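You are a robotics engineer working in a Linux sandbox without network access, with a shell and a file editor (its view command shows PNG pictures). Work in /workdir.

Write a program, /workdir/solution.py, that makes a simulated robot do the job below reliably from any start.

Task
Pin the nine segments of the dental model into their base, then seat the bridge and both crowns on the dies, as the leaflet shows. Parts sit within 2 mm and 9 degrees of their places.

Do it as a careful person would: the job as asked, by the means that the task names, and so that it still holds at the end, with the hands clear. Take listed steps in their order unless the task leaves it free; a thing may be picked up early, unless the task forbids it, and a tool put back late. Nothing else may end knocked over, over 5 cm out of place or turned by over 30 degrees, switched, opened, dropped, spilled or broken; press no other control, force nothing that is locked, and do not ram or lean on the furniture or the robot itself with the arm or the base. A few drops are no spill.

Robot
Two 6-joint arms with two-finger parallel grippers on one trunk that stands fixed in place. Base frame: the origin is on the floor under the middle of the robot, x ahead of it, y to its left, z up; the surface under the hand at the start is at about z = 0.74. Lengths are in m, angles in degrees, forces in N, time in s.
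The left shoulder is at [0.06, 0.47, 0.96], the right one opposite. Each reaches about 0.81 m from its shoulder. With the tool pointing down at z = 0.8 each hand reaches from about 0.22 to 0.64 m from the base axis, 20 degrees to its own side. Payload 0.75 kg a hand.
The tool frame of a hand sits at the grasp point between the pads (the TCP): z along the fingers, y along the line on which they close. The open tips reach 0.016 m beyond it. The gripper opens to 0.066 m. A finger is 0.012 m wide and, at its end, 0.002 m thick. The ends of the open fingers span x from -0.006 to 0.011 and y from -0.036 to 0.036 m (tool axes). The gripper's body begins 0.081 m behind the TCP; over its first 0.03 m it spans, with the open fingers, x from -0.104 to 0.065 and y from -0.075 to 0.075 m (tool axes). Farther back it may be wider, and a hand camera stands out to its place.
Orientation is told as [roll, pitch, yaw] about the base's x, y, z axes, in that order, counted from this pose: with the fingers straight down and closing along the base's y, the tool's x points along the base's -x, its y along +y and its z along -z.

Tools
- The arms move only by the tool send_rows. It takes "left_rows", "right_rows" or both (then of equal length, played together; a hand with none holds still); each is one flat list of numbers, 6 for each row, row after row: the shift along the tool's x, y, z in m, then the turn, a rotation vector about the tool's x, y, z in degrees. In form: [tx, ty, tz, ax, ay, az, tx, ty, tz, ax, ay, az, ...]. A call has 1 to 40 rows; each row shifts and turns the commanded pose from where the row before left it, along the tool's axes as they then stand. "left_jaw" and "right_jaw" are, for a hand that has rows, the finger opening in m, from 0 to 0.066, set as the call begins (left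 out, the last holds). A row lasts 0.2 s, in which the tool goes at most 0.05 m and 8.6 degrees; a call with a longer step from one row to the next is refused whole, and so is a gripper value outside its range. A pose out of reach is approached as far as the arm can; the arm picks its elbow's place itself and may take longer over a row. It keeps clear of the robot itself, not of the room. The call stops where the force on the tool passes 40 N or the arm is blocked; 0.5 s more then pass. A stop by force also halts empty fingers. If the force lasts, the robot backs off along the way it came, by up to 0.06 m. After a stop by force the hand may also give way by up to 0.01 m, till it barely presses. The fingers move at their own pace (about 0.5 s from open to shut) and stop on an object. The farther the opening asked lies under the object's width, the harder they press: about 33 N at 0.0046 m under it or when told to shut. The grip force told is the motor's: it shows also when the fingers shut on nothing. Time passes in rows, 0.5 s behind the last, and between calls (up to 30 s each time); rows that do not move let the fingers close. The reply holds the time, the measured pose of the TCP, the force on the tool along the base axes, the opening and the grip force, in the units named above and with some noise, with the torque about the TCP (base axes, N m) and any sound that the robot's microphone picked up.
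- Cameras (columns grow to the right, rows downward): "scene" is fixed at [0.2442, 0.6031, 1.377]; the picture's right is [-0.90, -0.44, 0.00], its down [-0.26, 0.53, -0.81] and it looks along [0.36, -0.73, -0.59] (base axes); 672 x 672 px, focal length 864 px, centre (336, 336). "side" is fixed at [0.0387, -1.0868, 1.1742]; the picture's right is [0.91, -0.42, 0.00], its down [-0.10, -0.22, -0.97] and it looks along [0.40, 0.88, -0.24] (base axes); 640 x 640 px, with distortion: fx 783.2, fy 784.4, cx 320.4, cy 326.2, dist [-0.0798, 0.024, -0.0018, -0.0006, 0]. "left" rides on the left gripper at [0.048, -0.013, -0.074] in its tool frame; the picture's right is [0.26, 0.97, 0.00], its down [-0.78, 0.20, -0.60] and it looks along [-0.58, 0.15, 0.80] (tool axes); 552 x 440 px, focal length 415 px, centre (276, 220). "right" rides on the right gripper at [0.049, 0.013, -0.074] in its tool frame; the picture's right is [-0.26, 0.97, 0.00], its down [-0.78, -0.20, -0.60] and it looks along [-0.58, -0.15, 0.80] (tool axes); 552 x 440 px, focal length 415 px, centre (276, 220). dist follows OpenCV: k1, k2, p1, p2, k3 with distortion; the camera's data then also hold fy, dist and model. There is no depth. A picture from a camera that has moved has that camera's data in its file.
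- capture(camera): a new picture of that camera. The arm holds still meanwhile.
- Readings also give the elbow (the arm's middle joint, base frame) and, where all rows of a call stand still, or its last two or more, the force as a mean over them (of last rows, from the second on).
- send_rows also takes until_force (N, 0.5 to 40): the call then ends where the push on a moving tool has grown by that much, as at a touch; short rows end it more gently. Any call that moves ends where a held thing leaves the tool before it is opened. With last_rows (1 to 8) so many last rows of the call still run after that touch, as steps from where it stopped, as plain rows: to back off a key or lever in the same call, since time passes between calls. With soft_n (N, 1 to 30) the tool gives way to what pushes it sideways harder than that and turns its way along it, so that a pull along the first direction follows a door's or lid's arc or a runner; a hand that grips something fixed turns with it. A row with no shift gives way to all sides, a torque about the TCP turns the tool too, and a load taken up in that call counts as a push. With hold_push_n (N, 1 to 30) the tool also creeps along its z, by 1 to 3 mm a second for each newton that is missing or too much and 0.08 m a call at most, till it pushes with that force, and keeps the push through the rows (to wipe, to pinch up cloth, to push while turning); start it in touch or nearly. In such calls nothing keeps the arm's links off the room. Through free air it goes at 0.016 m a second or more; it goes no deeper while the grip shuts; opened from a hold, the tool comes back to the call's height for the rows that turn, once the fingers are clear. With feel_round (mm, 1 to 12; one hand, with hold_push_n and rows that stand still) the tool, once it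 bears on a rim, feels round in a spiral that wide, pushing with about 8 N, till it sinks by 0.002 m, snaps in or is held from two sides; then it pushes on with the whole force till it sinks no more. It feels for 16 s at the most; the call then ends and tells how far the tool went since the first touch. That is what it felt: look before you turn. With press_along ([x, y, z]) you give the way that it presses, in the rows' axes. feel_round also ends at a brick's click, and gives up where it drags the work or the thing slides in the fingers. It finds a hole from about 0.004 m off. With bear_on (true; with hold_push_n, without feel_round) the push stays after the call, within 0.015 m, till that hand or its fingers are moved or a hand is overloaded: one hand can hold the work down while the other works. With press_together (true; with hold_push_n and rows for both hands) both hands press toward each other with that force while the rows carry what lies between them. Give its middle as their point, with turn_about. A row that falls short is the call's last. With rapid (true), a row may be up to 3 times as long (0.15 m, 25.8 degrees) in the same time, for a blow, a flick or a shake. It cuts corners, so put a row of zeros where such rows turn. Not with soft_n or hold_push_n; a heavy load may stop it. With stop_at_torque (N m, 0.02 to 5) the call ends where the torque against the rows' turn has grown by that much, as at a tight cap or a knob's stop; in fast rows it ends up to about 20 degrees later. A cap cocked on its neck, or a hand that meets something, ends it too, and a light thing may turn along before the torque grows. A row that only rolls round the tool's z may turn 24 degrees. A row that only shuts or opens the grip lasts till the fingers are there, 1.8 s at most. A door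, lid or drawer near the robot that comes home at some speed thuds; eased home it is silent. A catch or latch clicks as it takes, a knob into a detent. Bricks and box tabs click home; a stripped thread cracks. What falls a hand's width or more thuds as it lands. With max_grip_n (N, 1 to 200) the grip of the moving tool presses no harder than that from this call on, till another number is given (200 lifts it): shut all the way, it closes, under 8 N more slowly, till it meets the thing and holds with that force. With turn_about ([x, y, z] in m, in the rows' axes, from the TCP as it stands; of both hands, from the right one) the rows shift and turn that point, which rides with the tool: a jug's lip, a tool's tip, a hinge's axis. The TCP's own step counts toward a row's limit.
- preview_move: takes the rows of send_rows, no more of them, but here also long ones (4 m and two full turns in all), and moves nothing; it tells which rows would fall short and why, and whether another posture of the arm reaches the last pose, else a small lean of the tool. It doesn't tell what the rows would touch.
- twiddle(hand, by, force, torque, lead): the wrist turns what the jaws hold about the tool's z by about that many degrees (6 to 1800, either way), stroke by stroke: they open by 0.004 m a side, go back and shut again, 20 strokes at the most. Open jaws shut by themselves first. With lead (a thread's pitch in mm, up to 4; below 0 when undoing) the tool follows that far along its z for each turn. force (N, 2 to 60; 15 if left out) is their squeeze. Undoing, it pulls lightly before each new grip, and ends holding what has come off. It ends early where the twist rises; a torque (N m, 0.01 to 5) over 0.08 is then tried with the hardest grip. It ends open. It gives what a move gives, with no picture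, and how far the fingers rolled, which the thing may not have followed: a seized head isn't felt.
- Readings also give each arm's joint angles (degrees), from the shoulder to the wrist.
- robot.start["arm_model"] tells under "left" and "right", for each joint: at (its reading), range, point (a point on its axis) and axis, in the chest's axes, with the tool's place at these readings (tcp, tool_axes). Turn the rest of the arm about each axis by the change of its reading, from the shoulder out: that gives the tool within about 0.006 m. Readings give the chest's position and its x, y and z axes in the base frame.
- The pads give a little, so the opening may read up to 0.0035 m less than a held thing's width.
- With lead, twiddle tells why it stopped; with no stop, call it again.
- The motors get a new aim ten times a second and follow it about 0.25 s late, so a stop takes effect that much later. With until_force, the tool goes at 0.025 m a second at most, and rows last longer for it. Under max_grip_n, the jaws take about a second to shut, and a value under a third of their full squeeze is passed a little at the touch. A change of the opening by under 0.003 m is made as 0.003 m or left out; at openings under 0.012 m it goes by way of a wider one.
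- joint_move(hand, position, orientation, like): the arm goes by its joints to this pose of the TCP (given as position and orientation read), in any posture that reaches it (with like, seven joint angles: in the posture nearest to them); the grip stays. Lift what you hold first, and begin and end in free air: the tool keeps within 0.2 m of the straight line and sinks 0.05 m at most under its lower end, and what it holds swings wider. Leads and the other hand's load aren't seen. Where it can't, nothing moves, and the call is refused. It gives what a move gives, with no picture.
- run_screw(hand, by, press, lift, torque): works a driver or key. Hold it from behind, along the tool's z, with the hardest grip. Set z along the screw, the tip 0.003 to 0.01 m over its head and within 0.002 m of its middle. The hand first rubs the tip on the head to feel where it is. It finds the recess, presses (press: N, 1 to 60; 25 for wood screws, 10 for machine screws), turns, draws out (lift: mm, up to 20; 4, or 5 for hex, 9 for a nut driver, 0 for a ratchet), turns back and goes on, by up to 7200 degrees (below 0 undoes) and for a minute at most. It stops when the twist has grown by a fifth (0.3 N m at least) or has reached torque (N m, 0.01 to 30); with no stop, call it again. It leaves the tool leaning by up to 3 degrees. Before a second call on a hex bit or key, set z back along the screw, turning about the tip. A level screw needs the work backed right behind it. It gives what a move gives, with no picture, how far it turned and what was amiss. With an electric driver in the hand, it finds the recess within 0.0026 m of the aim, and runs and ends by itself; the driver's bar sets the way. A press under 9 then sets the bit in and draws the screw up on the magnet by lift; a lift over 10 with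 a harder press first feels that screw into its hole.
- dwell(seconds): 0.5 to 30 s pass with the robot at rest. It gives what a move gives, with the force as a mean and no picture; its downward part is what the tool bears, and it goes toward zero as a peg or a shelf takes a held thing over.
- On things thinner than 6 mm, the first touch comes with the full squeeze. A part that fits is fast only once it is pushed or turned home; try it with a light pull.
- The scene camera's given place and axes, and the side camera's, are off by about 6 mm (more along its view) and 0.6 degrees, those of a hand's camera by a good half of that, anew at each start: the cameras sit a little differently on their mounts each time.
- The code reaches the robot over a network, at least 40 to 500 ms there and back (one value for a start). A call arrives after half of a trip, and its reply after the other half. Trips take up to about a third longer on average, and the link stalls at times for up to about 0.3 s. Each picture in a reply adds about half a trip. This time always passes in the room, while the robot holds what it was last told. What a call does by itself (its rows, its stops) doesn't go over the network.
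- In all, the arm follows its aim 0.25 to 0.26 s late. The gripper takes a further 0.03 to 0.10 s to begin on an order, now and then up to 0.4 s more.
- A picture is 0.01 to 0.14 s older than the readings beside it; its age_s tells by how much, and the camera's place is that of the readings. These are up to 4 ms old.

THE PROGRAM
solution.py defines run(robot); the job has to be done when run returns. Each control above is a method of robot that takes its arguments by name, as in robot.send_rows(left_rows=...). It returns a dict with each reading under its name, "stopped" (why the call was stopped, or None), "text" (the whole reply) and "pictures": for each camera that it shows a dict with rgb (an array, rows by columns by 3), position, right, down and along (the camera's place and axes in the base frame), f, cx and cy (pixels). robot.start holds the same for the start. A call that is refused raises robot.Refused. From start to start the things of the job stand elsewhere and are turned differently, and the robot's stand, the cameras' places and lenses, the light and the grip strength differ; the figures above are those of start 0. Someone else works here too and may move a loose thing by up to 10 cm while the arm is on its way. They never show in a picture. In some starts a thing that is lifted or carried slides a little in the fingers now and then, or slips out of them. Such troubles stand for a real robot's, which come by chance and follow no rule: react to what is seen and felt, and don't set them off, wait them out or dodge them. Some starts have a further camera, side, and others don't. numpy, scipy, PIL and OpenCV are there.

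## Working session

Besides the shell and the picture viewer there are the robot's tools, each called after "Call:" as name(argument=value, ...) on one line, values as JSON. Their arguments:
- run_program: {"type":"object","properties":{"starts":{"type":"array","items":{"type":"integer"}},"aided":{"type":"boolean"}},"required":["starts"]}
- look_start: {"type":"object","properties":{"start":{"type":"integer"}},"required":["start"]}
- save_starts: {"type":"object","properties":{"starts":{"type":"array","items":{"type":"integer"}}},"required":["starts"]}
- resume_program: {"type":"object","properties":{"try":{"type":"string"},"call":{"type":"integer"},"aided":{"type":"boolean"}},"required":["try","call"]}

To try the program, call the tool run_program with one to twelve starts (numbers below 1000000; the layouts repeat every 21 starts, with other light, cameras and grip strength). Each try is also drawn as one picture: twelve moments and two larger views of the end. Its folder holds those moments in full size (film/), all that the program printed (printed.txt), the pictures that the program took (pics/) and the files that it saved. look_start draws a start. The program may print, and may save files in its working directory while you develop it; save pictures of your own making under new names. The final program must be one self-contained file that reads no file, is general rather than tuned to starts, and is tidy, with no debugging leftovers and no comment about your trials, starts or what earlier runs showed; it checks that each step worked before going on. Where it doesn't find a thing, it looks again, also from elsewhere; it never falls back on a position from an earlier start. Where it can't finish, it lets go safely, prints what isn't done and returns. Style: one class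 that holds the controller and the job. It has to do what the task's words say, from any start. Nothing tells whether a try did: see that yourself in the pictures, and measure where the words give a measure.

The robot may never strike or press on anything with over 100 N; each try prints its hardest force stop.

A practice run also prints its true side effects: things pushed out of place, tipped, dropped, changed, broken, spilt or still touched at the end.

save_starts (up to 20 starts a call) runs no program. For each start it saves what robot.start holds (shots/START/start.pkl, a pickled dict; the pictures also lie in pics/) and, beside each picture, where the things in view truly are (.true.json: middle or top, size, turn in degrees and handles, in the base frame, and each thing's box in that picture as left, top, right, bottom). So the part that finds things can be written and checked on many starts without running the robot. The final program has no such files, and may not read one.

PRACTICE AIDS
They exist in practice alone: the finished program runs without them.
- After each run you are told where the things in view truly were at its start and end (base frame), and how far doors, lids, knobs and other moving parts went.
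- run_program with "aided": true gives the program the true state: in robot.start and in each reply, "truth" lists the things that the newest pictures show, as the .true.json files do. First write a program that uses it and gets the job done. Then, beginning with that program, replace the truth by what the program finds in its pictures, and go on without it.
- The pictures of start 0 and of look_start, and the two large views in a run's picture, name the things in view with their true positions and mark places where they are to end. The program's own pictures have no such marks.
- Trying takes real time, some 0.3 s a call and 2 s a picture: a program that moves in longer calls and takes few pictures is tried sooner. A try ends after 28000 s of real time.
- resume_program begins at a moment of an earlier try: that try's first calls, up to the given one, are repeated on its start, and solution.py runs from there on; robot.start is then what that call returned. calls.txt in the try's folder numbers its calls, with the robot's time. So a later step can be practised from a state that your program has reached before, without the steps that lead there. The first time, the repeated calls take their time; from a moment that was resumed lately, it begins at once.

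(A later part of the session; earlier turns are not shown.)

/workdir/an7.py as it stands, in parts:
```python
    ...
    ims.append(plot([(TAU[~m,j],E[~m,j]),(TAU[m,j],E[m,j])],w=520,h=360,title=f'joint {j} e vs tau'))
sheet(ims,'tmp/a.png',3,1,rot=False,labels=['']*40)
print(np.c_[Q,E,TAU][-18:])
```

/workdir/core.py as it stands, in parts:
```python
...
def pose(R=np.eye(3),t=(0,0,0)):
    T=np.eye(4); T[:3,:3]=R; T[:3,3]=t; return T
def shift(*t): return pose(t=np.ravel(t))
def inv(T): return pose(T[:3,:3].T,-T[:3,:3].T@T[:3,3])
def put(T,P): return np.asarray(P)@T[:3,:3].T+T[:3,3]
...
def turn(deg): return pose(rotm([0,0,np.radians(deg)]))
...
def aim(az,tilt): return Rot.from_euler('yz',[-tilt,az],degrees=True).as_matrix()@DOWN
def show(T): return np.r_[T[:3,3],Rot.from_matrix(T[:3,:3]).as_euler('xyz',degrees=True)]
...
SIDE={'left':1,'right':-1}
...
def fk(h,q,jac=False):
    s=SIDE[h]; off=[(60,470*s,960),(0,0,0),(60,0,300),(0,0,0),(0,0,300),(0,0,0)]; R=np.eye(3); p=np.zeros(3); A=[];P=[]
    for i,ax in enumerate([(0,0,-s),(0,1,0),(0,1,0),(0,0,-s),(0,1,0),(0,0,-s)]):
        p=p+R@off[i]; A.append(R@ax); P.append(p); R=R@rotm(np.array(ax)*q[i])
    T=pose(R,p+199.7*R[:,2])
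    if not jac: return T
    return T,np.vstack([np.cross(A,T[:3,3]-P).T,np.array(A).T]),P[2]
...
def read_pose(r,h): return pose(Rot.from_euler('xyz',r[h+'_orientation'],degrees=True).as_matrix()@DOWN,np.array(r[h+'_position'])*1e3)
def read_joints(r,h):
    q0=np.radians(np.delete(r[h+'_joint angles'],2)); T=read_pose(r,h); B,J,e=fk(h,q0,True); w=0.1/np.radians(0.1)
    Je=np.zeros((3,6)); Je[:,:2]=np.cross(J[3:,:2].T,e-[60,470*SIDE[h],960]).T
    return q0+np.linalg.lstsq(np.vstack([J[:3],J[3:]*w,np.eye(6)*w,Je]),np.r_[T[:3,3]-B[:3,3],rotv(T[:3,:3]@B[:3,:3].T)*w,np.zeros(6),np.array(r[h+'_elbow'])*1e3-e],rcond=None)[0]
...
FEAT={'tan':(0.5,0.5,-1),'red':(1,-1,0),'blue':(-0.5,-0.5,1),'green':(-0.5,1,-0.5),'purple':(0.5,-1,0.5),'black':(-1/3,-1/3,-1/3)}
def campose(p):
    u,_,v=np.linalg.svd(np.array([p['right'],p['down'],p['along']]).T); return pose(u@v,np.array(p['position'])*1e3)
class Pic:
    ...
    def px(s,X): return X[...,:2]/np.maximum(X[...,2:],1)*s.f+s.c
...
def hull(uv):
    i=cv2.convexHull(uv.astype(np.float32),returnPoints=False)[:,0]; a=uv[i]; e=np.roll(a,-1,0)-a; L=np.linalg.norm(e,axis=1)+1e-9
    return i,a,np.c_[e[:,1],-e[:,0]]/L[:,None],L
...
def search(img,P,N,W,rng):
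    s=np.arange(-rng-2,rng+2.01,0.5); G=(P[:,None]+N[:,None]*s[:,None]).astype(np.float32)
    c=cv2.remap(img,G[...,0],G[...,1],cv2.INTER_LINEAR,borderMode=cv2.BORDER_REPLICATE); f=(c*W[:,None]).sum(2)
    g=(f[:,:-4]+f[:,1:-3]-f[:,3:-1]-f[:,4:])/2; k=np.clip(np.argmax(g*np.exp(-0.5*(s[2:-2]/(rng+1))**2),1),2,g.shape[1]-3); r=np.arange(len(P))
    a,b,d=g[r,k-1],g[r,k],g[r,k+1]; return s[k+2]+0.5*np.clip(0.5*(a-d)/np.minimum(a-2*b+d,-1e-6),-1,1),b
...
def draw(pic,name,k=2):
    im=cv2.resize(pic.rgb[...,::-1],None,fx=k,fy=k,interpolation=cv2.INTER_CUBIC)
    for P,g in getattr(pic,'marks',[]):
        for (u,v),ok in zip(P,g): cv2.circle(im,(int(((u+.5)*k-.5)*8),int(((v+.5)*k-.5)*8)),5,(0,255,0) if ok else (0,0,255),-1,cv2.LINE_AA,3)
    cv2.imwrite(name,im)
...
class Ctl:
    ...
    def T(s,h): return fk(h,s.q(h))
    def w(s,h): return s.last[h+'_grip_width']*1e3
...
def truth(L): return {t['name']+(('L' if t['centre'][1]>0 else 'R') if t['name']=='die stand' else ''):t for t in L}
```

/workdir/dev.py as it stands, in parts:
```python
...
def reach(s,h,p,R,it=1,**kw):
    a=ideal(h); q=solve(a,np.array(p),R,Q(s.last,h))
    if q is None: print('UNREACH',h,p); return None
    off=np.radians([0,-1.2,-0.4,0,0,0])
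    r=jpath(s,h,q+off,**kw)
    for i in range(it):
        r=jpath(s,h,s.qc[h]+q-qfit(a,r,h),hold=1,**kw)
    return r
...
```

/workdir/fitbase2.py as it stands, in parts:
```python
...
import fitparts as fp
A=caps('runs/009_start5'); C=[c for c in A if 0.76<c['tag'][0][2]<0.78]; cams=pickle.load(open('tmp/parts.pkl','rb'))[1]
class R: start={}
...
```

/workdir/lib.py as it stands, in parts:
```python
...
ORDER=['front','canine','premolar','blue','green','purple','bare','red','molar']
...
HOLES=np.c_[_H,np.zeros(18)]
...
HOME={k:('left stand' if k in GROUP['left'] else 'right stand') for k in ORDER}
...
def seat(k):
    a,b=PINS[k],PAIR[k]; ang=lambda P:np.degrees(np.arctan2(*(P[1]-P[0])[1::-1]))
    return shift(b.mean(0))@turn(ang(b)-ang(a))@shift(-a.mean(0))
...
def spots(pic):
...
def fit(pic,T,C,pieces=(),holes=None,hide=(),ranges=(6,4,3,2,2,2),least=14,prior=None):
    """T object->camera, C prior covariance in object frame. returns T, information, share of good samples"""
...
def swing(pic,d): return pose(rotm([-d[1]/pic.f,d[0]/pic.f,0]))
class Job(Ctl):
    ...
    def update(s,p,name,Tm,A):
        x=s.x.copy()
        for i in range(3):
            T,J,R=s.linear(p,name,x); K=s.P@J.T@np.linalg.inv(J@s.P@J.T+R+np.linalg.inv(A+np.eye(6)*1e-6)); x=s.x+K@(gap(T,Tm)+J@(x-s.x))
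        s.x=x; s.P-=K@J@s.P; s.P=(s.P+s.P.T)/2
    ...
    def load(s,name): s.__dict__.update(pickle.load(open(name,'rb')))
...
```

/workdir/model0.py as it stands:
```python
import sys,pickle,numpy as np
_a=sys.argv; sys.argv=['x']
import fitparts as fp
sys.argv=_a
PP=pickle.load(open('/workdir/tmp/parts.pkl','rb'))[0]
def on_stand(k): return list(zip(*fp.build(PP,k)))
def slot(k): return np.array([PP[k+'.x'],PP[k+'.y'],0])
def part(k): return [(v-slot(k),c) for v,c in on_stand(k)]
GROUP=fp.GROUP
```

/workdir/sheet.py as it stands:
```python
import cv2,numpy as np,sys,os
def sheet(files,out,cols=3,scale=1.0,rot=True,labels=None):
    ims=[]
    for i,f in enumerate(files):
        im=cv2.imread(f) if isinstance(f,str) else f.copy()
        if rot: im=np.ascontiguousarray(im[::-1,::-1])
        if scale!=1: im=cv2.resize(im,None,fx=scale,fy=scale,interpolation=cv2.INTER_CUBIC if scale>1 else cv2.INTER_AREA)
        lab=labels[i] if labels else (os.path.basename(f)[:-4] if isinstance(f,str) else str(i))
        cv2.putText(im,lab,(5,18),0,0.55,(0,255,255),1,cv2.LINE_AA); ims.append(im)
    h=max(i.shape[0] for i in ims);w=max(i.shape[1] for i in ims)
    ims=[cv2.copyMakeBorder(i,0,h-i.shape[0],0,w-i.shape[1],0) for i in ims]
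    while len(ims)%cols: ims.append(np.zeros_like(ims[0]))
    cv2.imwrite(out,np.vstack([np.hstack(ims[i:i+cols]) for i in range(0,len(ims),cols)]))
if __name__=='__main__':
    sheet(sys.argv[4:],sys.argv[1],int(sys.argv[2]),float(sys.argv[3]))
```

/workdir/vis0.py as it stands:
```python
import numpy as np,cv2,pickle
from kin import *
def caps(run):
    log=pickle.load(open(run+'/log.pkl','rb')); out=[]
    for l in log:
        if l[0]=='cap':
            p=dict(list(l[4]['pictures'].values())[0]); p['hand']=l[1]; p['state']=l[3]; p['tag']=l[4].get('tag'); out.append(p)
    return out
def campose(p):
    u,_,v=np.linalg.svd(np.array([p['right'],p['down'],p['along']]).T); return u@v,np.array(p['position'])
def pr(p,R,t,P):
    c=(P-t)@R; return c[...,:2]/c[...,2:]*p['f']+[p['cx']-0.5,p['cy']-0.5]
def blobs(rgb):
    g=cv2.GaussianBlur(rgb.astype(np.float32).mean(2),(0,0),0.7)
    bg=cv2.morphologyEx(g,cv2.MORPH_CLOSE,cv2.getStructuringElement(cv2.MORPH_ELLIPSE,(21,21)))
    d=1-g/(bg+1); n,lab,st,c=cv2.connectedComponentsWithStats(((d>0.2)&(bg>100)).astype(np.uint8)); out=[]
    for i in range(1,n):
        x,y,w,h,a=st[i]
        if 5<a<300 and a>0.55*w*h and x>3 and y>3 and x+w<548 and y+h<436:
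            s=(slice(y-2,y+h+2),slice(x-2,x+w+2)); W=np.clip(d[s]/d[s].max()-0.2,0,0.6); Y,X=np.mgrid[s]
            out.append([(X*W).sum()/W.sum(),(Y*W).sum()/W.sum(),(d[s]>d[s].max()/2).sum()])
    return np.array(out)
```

```bash
cd /workdir && cat > reach.py <<'E'
from lib import *
import json,glob
def layout(n):
    t={}
    for f in glob.glob(f'shots/{n}/pics/*.true.json'): t.update(truth(json.load(open(f))['things']))
    P=lambda k,z:shift(t[k]['centre'][0]*1e3,t[k]['centre'][1]*1e3,z)@turn(t[k]['yaw'])
    return {'left stand':P('die standL',762),'right stand':P('die standR',762),'tile':P('mixing tile',746)}
B=shift(545,-30.5,783.7)
def margin(h,T): return 605.9-np.linalg.norm(T[:3,3]-199.7*T[:3,2]-[60,470*SIDE[h],960])
if __name__=='__main__':
  L=[layout(n) for n in range(21)]
  for n in L: print(*[np.r_[n[k][:2,3],np.degrees(np.arctan2(n[k][1,0],n[k][0,0]))].round().astype(int) for k in n],end='; ')
  print()
  for k in ORDER+['gold','white','bridge']:
    h='left' if HOME.get(k)=='left stand' else 'right'; out=[]
    S=B@seat({'gold':'blue','white':'green','bridge':'bare'}.get(k,k)); z=17 if k in ORDER else 4; S=S@shift(0,0,0 if k in ORDER else 15)
    for l in L:
        P=l[HOME[k]]@shift(slot(k)) if k in ORDER else l['tile']@shift({'gold':-45,'white':45,'bridge':0}[k],0,0)@turn(90*(k=='bridge'))
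        for t in range(15,75,5):
            A=[]
            for a in range(0,360,5):
                R=aim(a,t); G=pose(R,[0,0,z]-R@[8,0,16.5])
                if min(margin(h,P@G),margin(h,S@G))>22: A.append(a)
            if len(A)>=2: out.append('%d:%d'%(t,np.degrees(np.angle(np.exp(1j*np.radians(A)).sum()))%360)); break
        else: out.append('X')
    print(k,'seat yaw %.0f'%np.degrees(np.arctan2(S[1,0],S[0,0])),*out)
E
python reach.py; python - <<'E'
import pickle
for l in pickle.load(open('/workdir/runs/018_start0/log.pkl','rb'))[-12:]:
    r=l[3]; print(l[0],[k for k in r if not k.startswith(('left_','right_'))],[x for x in r['text'].split('\n') if not x.startswith(('left_','right_','chest','t:'))]) if l[0]!='cap' else None
print([t for t in l[4]['truth'] if 'blue' in t['name']])
E
```

```text
[596 187 -57] [ 507 -248  -85] [ 600 -255  -87]; [ 582  207 -106] [ 413 -187  -86] [ 559 -235 -114]; [541 167 -96] [ 449 -244  -86] [ 539 -232  -98]; [ 430  113 -118] [ 425 -236  -71] [ 592 -235 -106]; [485 123 -79] [ 443 -180  -89] [ 624 -218 -100]; [406 166 -53] [ 390 -207  -81] [ 508 -153 -124]; [406 138 -79] [ 420 -164  -71] [ 544 -209 -115]; [416 166 -96] [ 475 -231 -110] [ 588 -254  -85]; [ 524  190 -107] [ 439 -118  -85] [ 515 -263  -87]; [451 122 -55] [ 422 -197  -66] [ 588 -264 -100]; [ 458  123 -102] [ 465 -225 -118] [ 598 -252  -84]; [543 185 -53] [ 423 -175  -85] [ 531 -174  -66]; [505 188 -78] [ 475 -177  -66] [ 593 -239 -107]; [512 123 -90] [ 410 -235  -77] [ 521 -241  -70]; [431 135 -85] [ 485 -206  -63] [ 605 -245  -78]; [404 100 -70] [ 380 -179 -122] [ 531 -234  -91]; [400 159 -77] [ 476 -241  -73] [ 613 -247 -125]; [529 151 -95] [ 475 -192  -93] [ 588 -230 -112]; [ 494  154 -108] [ 444 -219  -61] [ 611 -219 -106]; [ 409  158 -107] [ 466 -235  -83] [ 573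 -230  -59]; [520 150 -53] [ 414 -157 -101] [ 549 -195 -114]; 
front seat yaw -76 30:29 30:29 30:29 30:29 30:29 30:29 30:29 30:29 30:29 30:29 30:29 30:29 30:29 30:29 30:29 30:29 30:29 30:29 30:29 30:29 30:29
canine seat yaw -143 30:77 30:97 30:97 30:97 30:97 30:97 30:97 30:97 30:97 30:95 30:97 30:87 30:97 30:97 30:97 30:97 30:97 30:97 30:97 30:97 30:85
premolar seat yaw -157 25:202 25:202 25:202 25:202 25:202 25:202 25:202 25:202 25:202 25:202 25:202 25:202 25:202 25:202 25:202 25:202 25:202 25:202 25:202 25:202 25:202
blue seat yaw -168 30:210 30:210 30:210 30:210 30:210 30:210 30:210 30:210 30:210 30:210 30:210 30:210 30:210 30:210 30:210 30:210 30:210 30:210 30:210 30:210 30:210
green seat yaw -176 X 35:130 35:122 35:132 40:105 35:120 35:127 35:132 35:132 X 35:130 X 35:122 40:107 35:125 40:105 35:132 35:122 35:132 35:132 X
purple seat yaw -27 20:70 20:70 20:70 20:70 20:70 20:70 20:70 20:70 20:70 20:70 20:70 20:70 20:70 20:70 20:70 20:70 20:70 20:70 20:70 20:70 20:70
bare seat yaw -20 20:59 20:59 20:59 20:59 20:59 20:59 20:59 20:59 20:59 20:59 20:59 20:59 20:59 20:59 20:59 20:59 20:59 20:59 20:59 20:59 20:59
red seat yaw -13 45:325 X 45:340 45:335 45:325 45:325 45:325 45:325 45:342 45:325 45:327 45:325 45:325 45:332 45:325 45:325 45:325 45:337 45:340 45:325 45:325
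molar seat yaw -4 25:45 25:45 25:45 25:45 25:45 25:45 25:45 25:45 25:45 25:45 25:45 25:45 25:45 25:45 25:45 25:45 25:45 25:45 25:45 25:45 25:45
gold seat yaw -168 35:185 30:207 30:207 30:194 40:175 30:210 30:207 30:192 30:210 30:197 35:182 30:192 30:194 30:205 40:175 30:207 30:194 30:197 35:185 40:175 30:205
white seat yaw -176 40:187 35:220 35:217 35:207 40:190 35:220 35:220 40:190 35:220 35:207 40:187 40:187 35:210 35:202 X 35:215 35:217 35:212 35:202 X 35:220
bridge seat yaw -20 20:59 20:59 20:59 20:59 20:59 20:59 20:59 20:59 20:59 20:59 20:59 20:59 20:59 20:59 20:59 20:59 20:59 20:59 20:59 20:59 20:59
send ['stopped', 'text', 't', "right joints allow a turn about the tool's z of", 'chest position', 'chest axes', 'truth', 'pictures'] ["right joints allow a turn about the tool's z of: [150.0, -190.0]"]
send ['stopped', 'text', 't', "right joints allow a turn about the tool's z of", 'chest position', 'chest axes', 'truth', 'pictures'] ["right joints allow a turn about the tool's z of: [150.0, -190.0]"]
jaw ['stopped', 'text', 't', "right joints allow a turn about the tool's z of", 'chest position', 'chest axes', 'truth', 'pictures'] ["right joints allow a turn about the tool's z of: [150.0, -190.0]"]
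send ['stopped', 'text', 't', "right joints allow a turn about the tool's z of", 'chest position', 'chest axes', 'truth', 'pictures'] ["right joints allow a turn about the tool's z of: [160.0, -190.0]"]
[{'name': 'blue die', 'centre': [0.546, -0.004, 0.789], 'size': [0.012, 0.014, 0.032], 'yaw': -168.0, 'tilt': 0, 'foot_top_z': [0.773, 0.804]}]
```

```bash
cd /workdir && cat > reach2.py <<'E'
from reach import *
L=[layout(n) for n in range(21)]
for k in ['green','red','gold','white']:
    h='left' if HOME.get(k)=='left stand' else 'right'; print(k)
    S=B@seat({'gold':'blue','white':'green','bridge':'bare'}.get(k,k)); z=17 if k in ORDER else 4; S=S@shift(0,0,0 if k in ORDER else 15)
    for t in (35,45,55):
      out=[]
      for l in L:
        P=l[HOME[k]]@shift(slot(k)) if k in ORDER else l['tile']@shift({'gold':-45,'white':45,'bridge':0}[k],0,0)
        out.append(max((min(margin(h,P@G),margin(h,S@G)),a) for a in range(0,360,3) for R in [aim(a,t)] for G in [pose(R,[0,0,z]-R@[8,0,16.5])]))
      print('  ',t,*['%d:%d'%o for o in out])
E
python reach2.py
```

```text
green
   35 -8:87 32:132 32:129 32:132 22:111 29:120 32:132 32:132 32:132 9:99 32:132 3:96 30:126 25:117 32:132 22:111 32:132 31:126 32:132 32:132 0:93
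   45 2:84 62:132 58:120 62:132 41:105 42:108 55:117 62:132 62:132 21:93 62:129 15:90 52:114 45:108 58:120 37:102 60:123 55:117 62:132 62:132 9:87
   55 14:84 85:126 75:114 87:132 50:102 50:99 71:111 87:132 87:132 27:90 81:120 22:87 66:108 61:105 71:111 46:99 75:114 71:114 87:132 87:132 15:87
red
   35 4:327 -3:345 4:327 4:327 4:327 4:327 4:327 4:327 4:327 4:327 4:327 4:327 4:327 4:327 4:327 4:327 4:327 4:327 4:327 4:327 4:327
   45 34:327 7:357 31:336 33:330 34:327 34:327 34:327 34:327 27:342 34:327 34:327 34:327 34:327 34:327 34:327 34:327 34:327 32:333 31:336 34:327 34:327
   55 59:327 15:0 46:345 49:342 59:327 59:327 59:327 59:327 37:351 59:327 57:333 59:327 59:327 57:333 59:327 59:327 59:327 49:342 44:345 59:327 59:327
gold
   35 30:186 47:210 47:210 39:195 24:180 47:213 47:213 33:189 47:213 41:195 30:183 36:189 40:195 45:204 24:180 47:210 41:195 43:198 33:186 26:180 47:210
   45 46:180 74:201 72:198 60:189 43:177 77:213 75:204 50:180 74:201 60:189 45:177 50:180 62:189 63:189 39:174 69:198 66:192 66:192 52:183 33:171 74:201
   55 55:174 92:195 88:192 74:183 55:174 101:210 95:198 62:177 88:192 74:183 55:174 56:177 76:186 74:183 47:171 84:189 84:189 81:189 68:180 41:168 92:195
white
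   35 23:195 37:219 37:219 37:216 25:198 37:219 37:219 25:195 37:219 36:213 22:192 22:192 37:216 32:207 11:183 37:219 37:219 37:219 34:207 2:177 37:219
   45 37:186 67:219 65:210 61:204 43:189 67:219 67:219 38:186 64:210 55:198 33:183 33:183 61:204 45:192 21:177 63:207 67:216 65:210 55:198 8:171 67:219
   55 43:180 90:213 81:201 73:198 54:186 92:219 91:216 44:183 77:198 68:192 39:180 36:177 76:198 50:183 27:174 77:198 87:210 82:204 68:192 7:168 90:213
```

```bash
cd /workdir && df -h . | tail -1
python - <<'E'
import sys; sys.path.insert(0,'/workdir')
from core import *
L=pickle.load(open('/workdir/runs/018_start0/log.pkl','rb')); C=[l for l in L if l[0]=='cap']
r=C[3][4]; print({k:(v if k not in('pictures','truth') else '..') for k,v in r.items()}); print({k:v for k,v in list(r['pictures'].values())[0].items() if k!='rgb'}); print(L[-3][3]['pictures'].keys())
for h in SIDE:
    K=np.array([show(inv(fk(h,read_joints(l[3],h)))@campose(l[4]['pictures'][h])) for l in C if l[1]==h]); print(h,K.mean(0),K.std(0))
    K=np.array([show(inv(read_pose(l[3],h))@campose(l[4]['pictures'][h])) for l in C if l[1]==h]); print(h,K.mean(0),K.std(0))
for n in (0,1,2,3,4,5):
    s=pickle.load(open(f'shots/{n}/start.pkl','rb')); print([show(inv(read_pose(s,h))@campose(s['pictures'][h])) for h in SIDE])
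im=pickle.load(open('tmp/base.pkl','rb'))[2][1]; m=((im.min(2)>120)&(np.abs(im[...,2].astype(int)-im[...,1])<5)&(im[...,2].astype(int)-im[...,0]>2)).astype(np.uint8)
m=cv2.morphologyEx(cv2.morphologyEx(m,cv2.MORPH_CLOSE,np.ones((5,5))),cv2.MORPH_OPEN,np.ones((9,9))); c=max(cv2.findContours(m,0,1)[0],key=cv2.contourArea); a=cv2.approxPolyDP(cv2.convexHull(c),1.5,True)[:,0]
print(np.c_[490+(699-a[:,1])/6-545,30-a[:,0]/6+30.5].T/1.012)
E
```

```text
/dev/vda        252G  2.1G   80G   3% /
{'stopped': None, 'text': 'taken', 'taken': '', 'truth': '..', 'pictures': '..'}
{'position': array([ 0.47, -0.05,  0.88]), 'right': array([-0.3 ,  0.94,  0.18]), 'down': array([ 0.46, -0.02,  0.89]), 'along': array([ 0.84,  0.35, -0.42]), 'f': 415.4, 'cx': 276.0, 'cy': 220.0, 'age_s': 0.11}
dict_keys([])
left [ 47.85 -12.65 -74.67 -36.75  -0.09  75.2 ] [0.14 0.21 0.17 0.06 0.04 0.04]
left [ 47.81 -12.63 -74.72 -36.71  -0.08  75.22] [0.14 0.16 0.15 0.04 0.02 0.02]
right [ 48.28  13.33 -73.31 -36.67  -0.09 104.9 ] [0.2  0.17 0.17 0.05 0.06 0.07]
right [ 48.19  13.39 -73.32 -36.62  -0.14 104.86] [0.12 0.22 0.15 0.02 0.02 0.03]
[array([ 48.17, -13.64, -74.88, -36.59,  -0.05,  75.27]), array([ 48.3 ,  13.51, -73.48, -36.63,  -0.13, 104.89])]
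[array([ 48.4 , -12.56, -75.16, -36.7 ,   0.02,  75.13]), array([ 49.56,  12.82, -73.48, -36.61,   0.05, 104.8 ])]
[array([ 48.47, -13.24, -74.87, -36.73,   0.1 ,  75.19]), array([ 48.57,  13.37, -73.56, -36.65,   0.08, 104.88])]
[array([ 48.27, -12.91, -74.79, -36.62,  -0.04,  75.24]), array([ 48.43,  13.69, -73.32, -36.65,  -0.07, 104.86])]
[array([ 48.35, -12.37, -75.12, -36.54,  -0.02,  75.17]), array([ 49.74,  12.47, -74.06, -36.58,  -0.01, 104.82])]
[array([ 47.98, -12.54, -75.07, -36.54,   0.01,  75.04]), array([ 49.51,  13.29, -73.58, -36.6 ,  -0.06, 104.77])]
[[ 36.89  37.55  37.71  37.38  36.07  29.48  26.02  13.01 -22.07 -23.88 -27.5  -38.04 -39.2  -39.03 -38.54 -37.38 -35.41 -23.88 -15.81  13.34  28.49  29.97  32.28]
 [ 33.1   29.64  26.02 -29.97 -33.27 -39.03 -40.02 -39.69 -29.64 -28.82 -25.86 -14.33 -11.03   7.74  13.5   15.81  18.12  29.48  32.44  40.35  40.18  39.53  37.71]]
```

```bash
cd /workdir && cat > fitring.py <<'E'
from lib import *
from vis0 import caps
from sheet import sheet
H=HOLES-[0,0.15,0]; views=[]
def pnp(p,T):
    B=spots(p); B=B[B[:,2]>90,:2]; L=[]
    for roll in (-6,-3,0,3,6):
        Tr=T@turn(roll); U=p.px(put(Tr,H))
        for d in (B[:,None]-U[::3]).reshape(-1,2): L.append((np.exp(-(np.linalg.norm((U+d)[:,None]-B,axis=2).min(1)/6)**2).sum(),swing(p,d)@Tr))
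    L.sort(key=lambda l:-l[0]); r=max((fit(p,l[1],np.diag([30,30,30,.2,.2,.2])**2,(),H,(),(20,14,10,6,4,3,2,2)) for l in L[:12]),key=lambda r:r[3]); p.marks=[]; return r
P=[(Pic(c),shift(530,-17,795)) for c in caps('runs/009_start5')[29:34]]+[(Pic(l[4]['pictures']['right']),shift(535,-20,795)) for l in pickle.load(open('runs/017_start0/log.pkl','rb')) if l[0]=='cap' and str(l[2]).startswith('base')]
for p,B in P:
    T,A,g,n=pnp(p,inv(p.given)@B); print(n,end=' ')
    if n>=34: views.append((p,T))
def inset(V,d):
    e=np.roll(V,-1,0)-V; n=np.c_[e[:,1],-e[:,0]]/np.linalg.norm(e,axis=1)[:,None]; m=np.roll(n,1,0); return V-d*(n+m)/(1+(n*m).sum(1))[:,None]
def ring(x):
    V=x[:10].reshape(5,2); V=np.vstack([V,V[::-1]*[1,-1]]); return np.vstack([np.c_[inset(V,d),np.full(10,z)] for d,z in ((x[13],x[10]),(0,x[11]),(x[14],x[12]))])
x=np.array([41,33.5,30,43.5,13,43.5,-25,32.5,-42.5,15.5,-12,-14,-18,1.5,0.5]); x0=x.copy()
for rng in (10,8,6,4,3,2,2,2):
    J=[];r=[]
    for p,T in views:
        V=put(T,ring(x)); uv=p.px(V); i,a,n,L=hull(uv); e=np.repeat(np.arange(len(i)),np.maximum(L//3,0).astype(int)); t=np.random.rand(len(e))[:,None]; f=lambda x:(lambda u:u[i[e]]*(1-t)+u[np.roll(i,-1)[e]]*t)(p.px(put(T,ring(x))))
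        U=f(x); ok=(U>8).all(1)&(U<p.size-9).all(1); o,g=search(p.img,U,n[e],np.tile(np.float32(FEAT['blue']),(len(U),1)),rng); w=np.sqrt(ok*(g>25))/(1+(o/(0.3*rng+.1))**2)
        J.append(np.array([((f(x+d*1e-3)-U)*n[e]).sum(1)/1e-3 for d in np.eye(15)]).T*w[:,None]); r.append(o*w); p.marks=[(U,w>0.7)]
    J=np.vstack(J+[np.eye(15)*.3]); r=np.concatenate(r+[(x0-x)*.3]); x=x+np.linalg.lstsq(J,r,rcond=None)[0]
print(x,np.abs(r[r!=0]).mean()); print(H[:,:2].round(2).tolist())
ims=[]
for p,T in views[1:]: draw(p,'tmp/c.png',1); ims.append(cv2.imread('tmp/c.png'))
sheet(ims,'tmp/a.png',3,1)
E
python fitring.py
```

```text
36 10 36 36 30 36 36 [ 41.61  34.2   30.32  44.41  11.83  44.24 -26.58  32.84 -43.    15.33 -12.   -15.17 -18.95   1.5    0.25] 0.16718413149936404
[[-22.69, 10.03], [-17.51, -15.0], [-19.26, 18.44], [-14.99, 12.8], [-3.9, 22.39], [-10.31, 19.68], [4.77, 28.56], [6.21, 21.66], [17.3, 30.32], [17.81, 23.27], [-12.43, -22.52], [-9.18, -16.24], [-5.01, -25.75], [-2.59, -19.08], [4.45, -28.48], [5.98, -21.57], [14.89, -26.51], [22.64, -27.04]]
```

View /workdir/tmp/a.png

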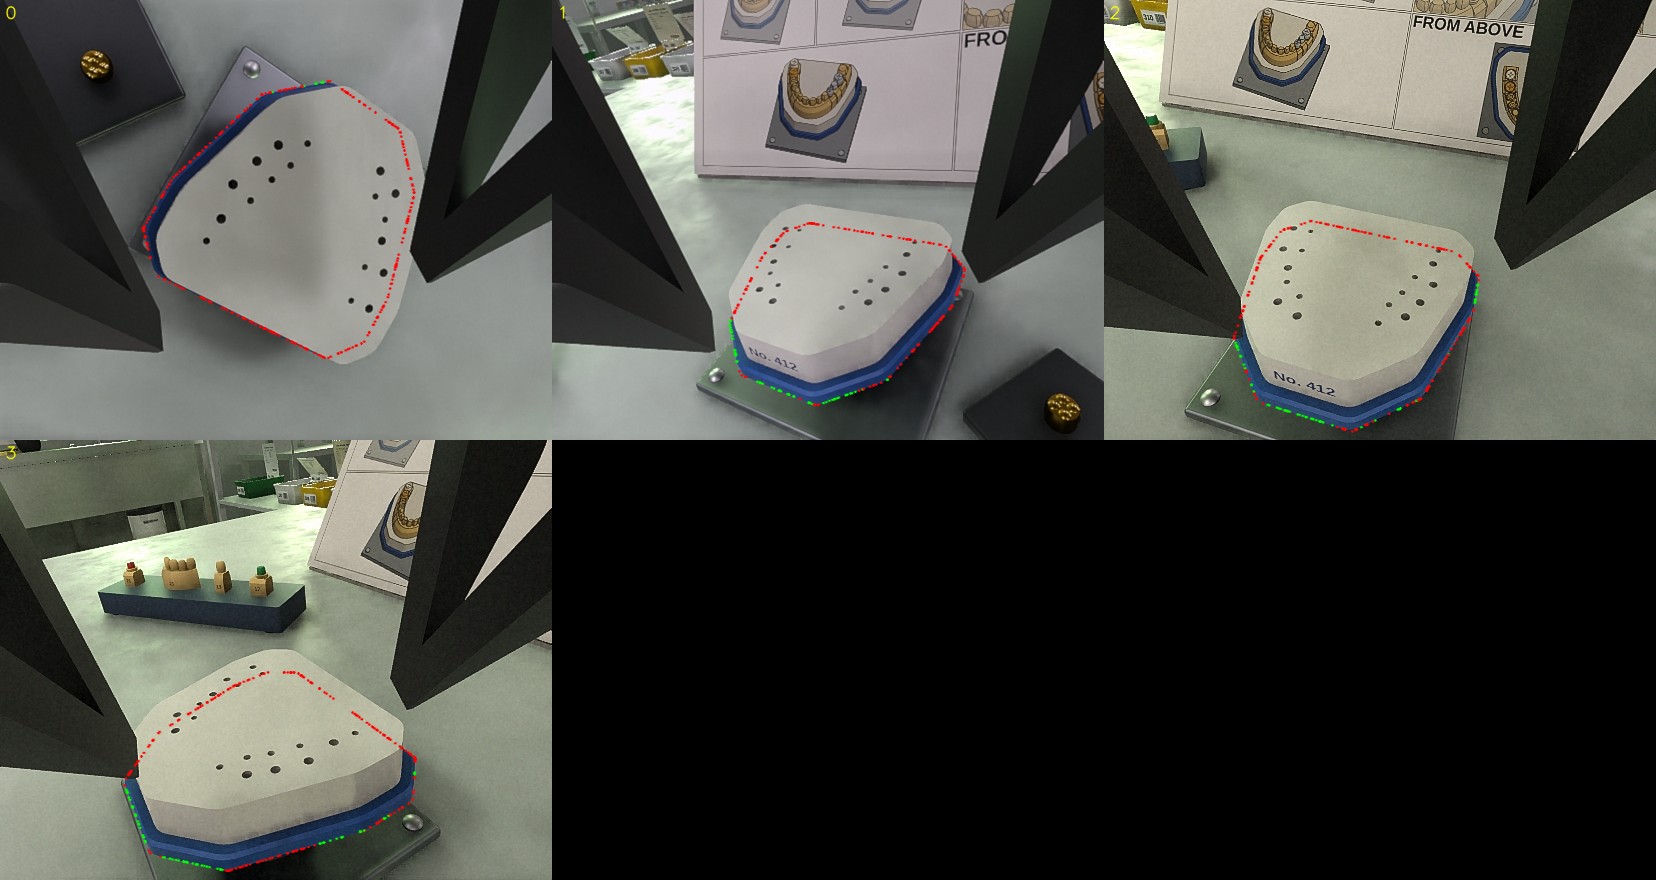

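```bash
cd /workdir
cat > top.py <<'E'
from core import *
from sheet import sheet
ims=[]
for n in range(0,40,2):
    s=pickle.load(open(f'shots/{n}/start.pkl','rb')); p=Pic(s['pictures']['scene']); Y,X=np.mgrid[0:230,0:400]
    uv=p.px(put(inv(p.given),np.stack([760-2.*Y,400-2.*X,np.full(X.shape,755.)],-1))).astype(np.float32)
    ims.append(cv2.remap(p.rgb[...,::-1],uv[...,0],uv[...,1],cv2.INTER_LINEAR))
sheet(ims,'tmp/a.png',4,1,rot=False,labels=[str(n) for n in range(0,40,2)])
print(p.given[:3,3],[k for k in s['pictures']['scene']])
E
python top.py
```

```text
[ -101.4 -1198.1  1755.2] ['position', 'right', 'down', 'along', 'f', 'cx', 'cy', 'age_s', 'rgb']
```

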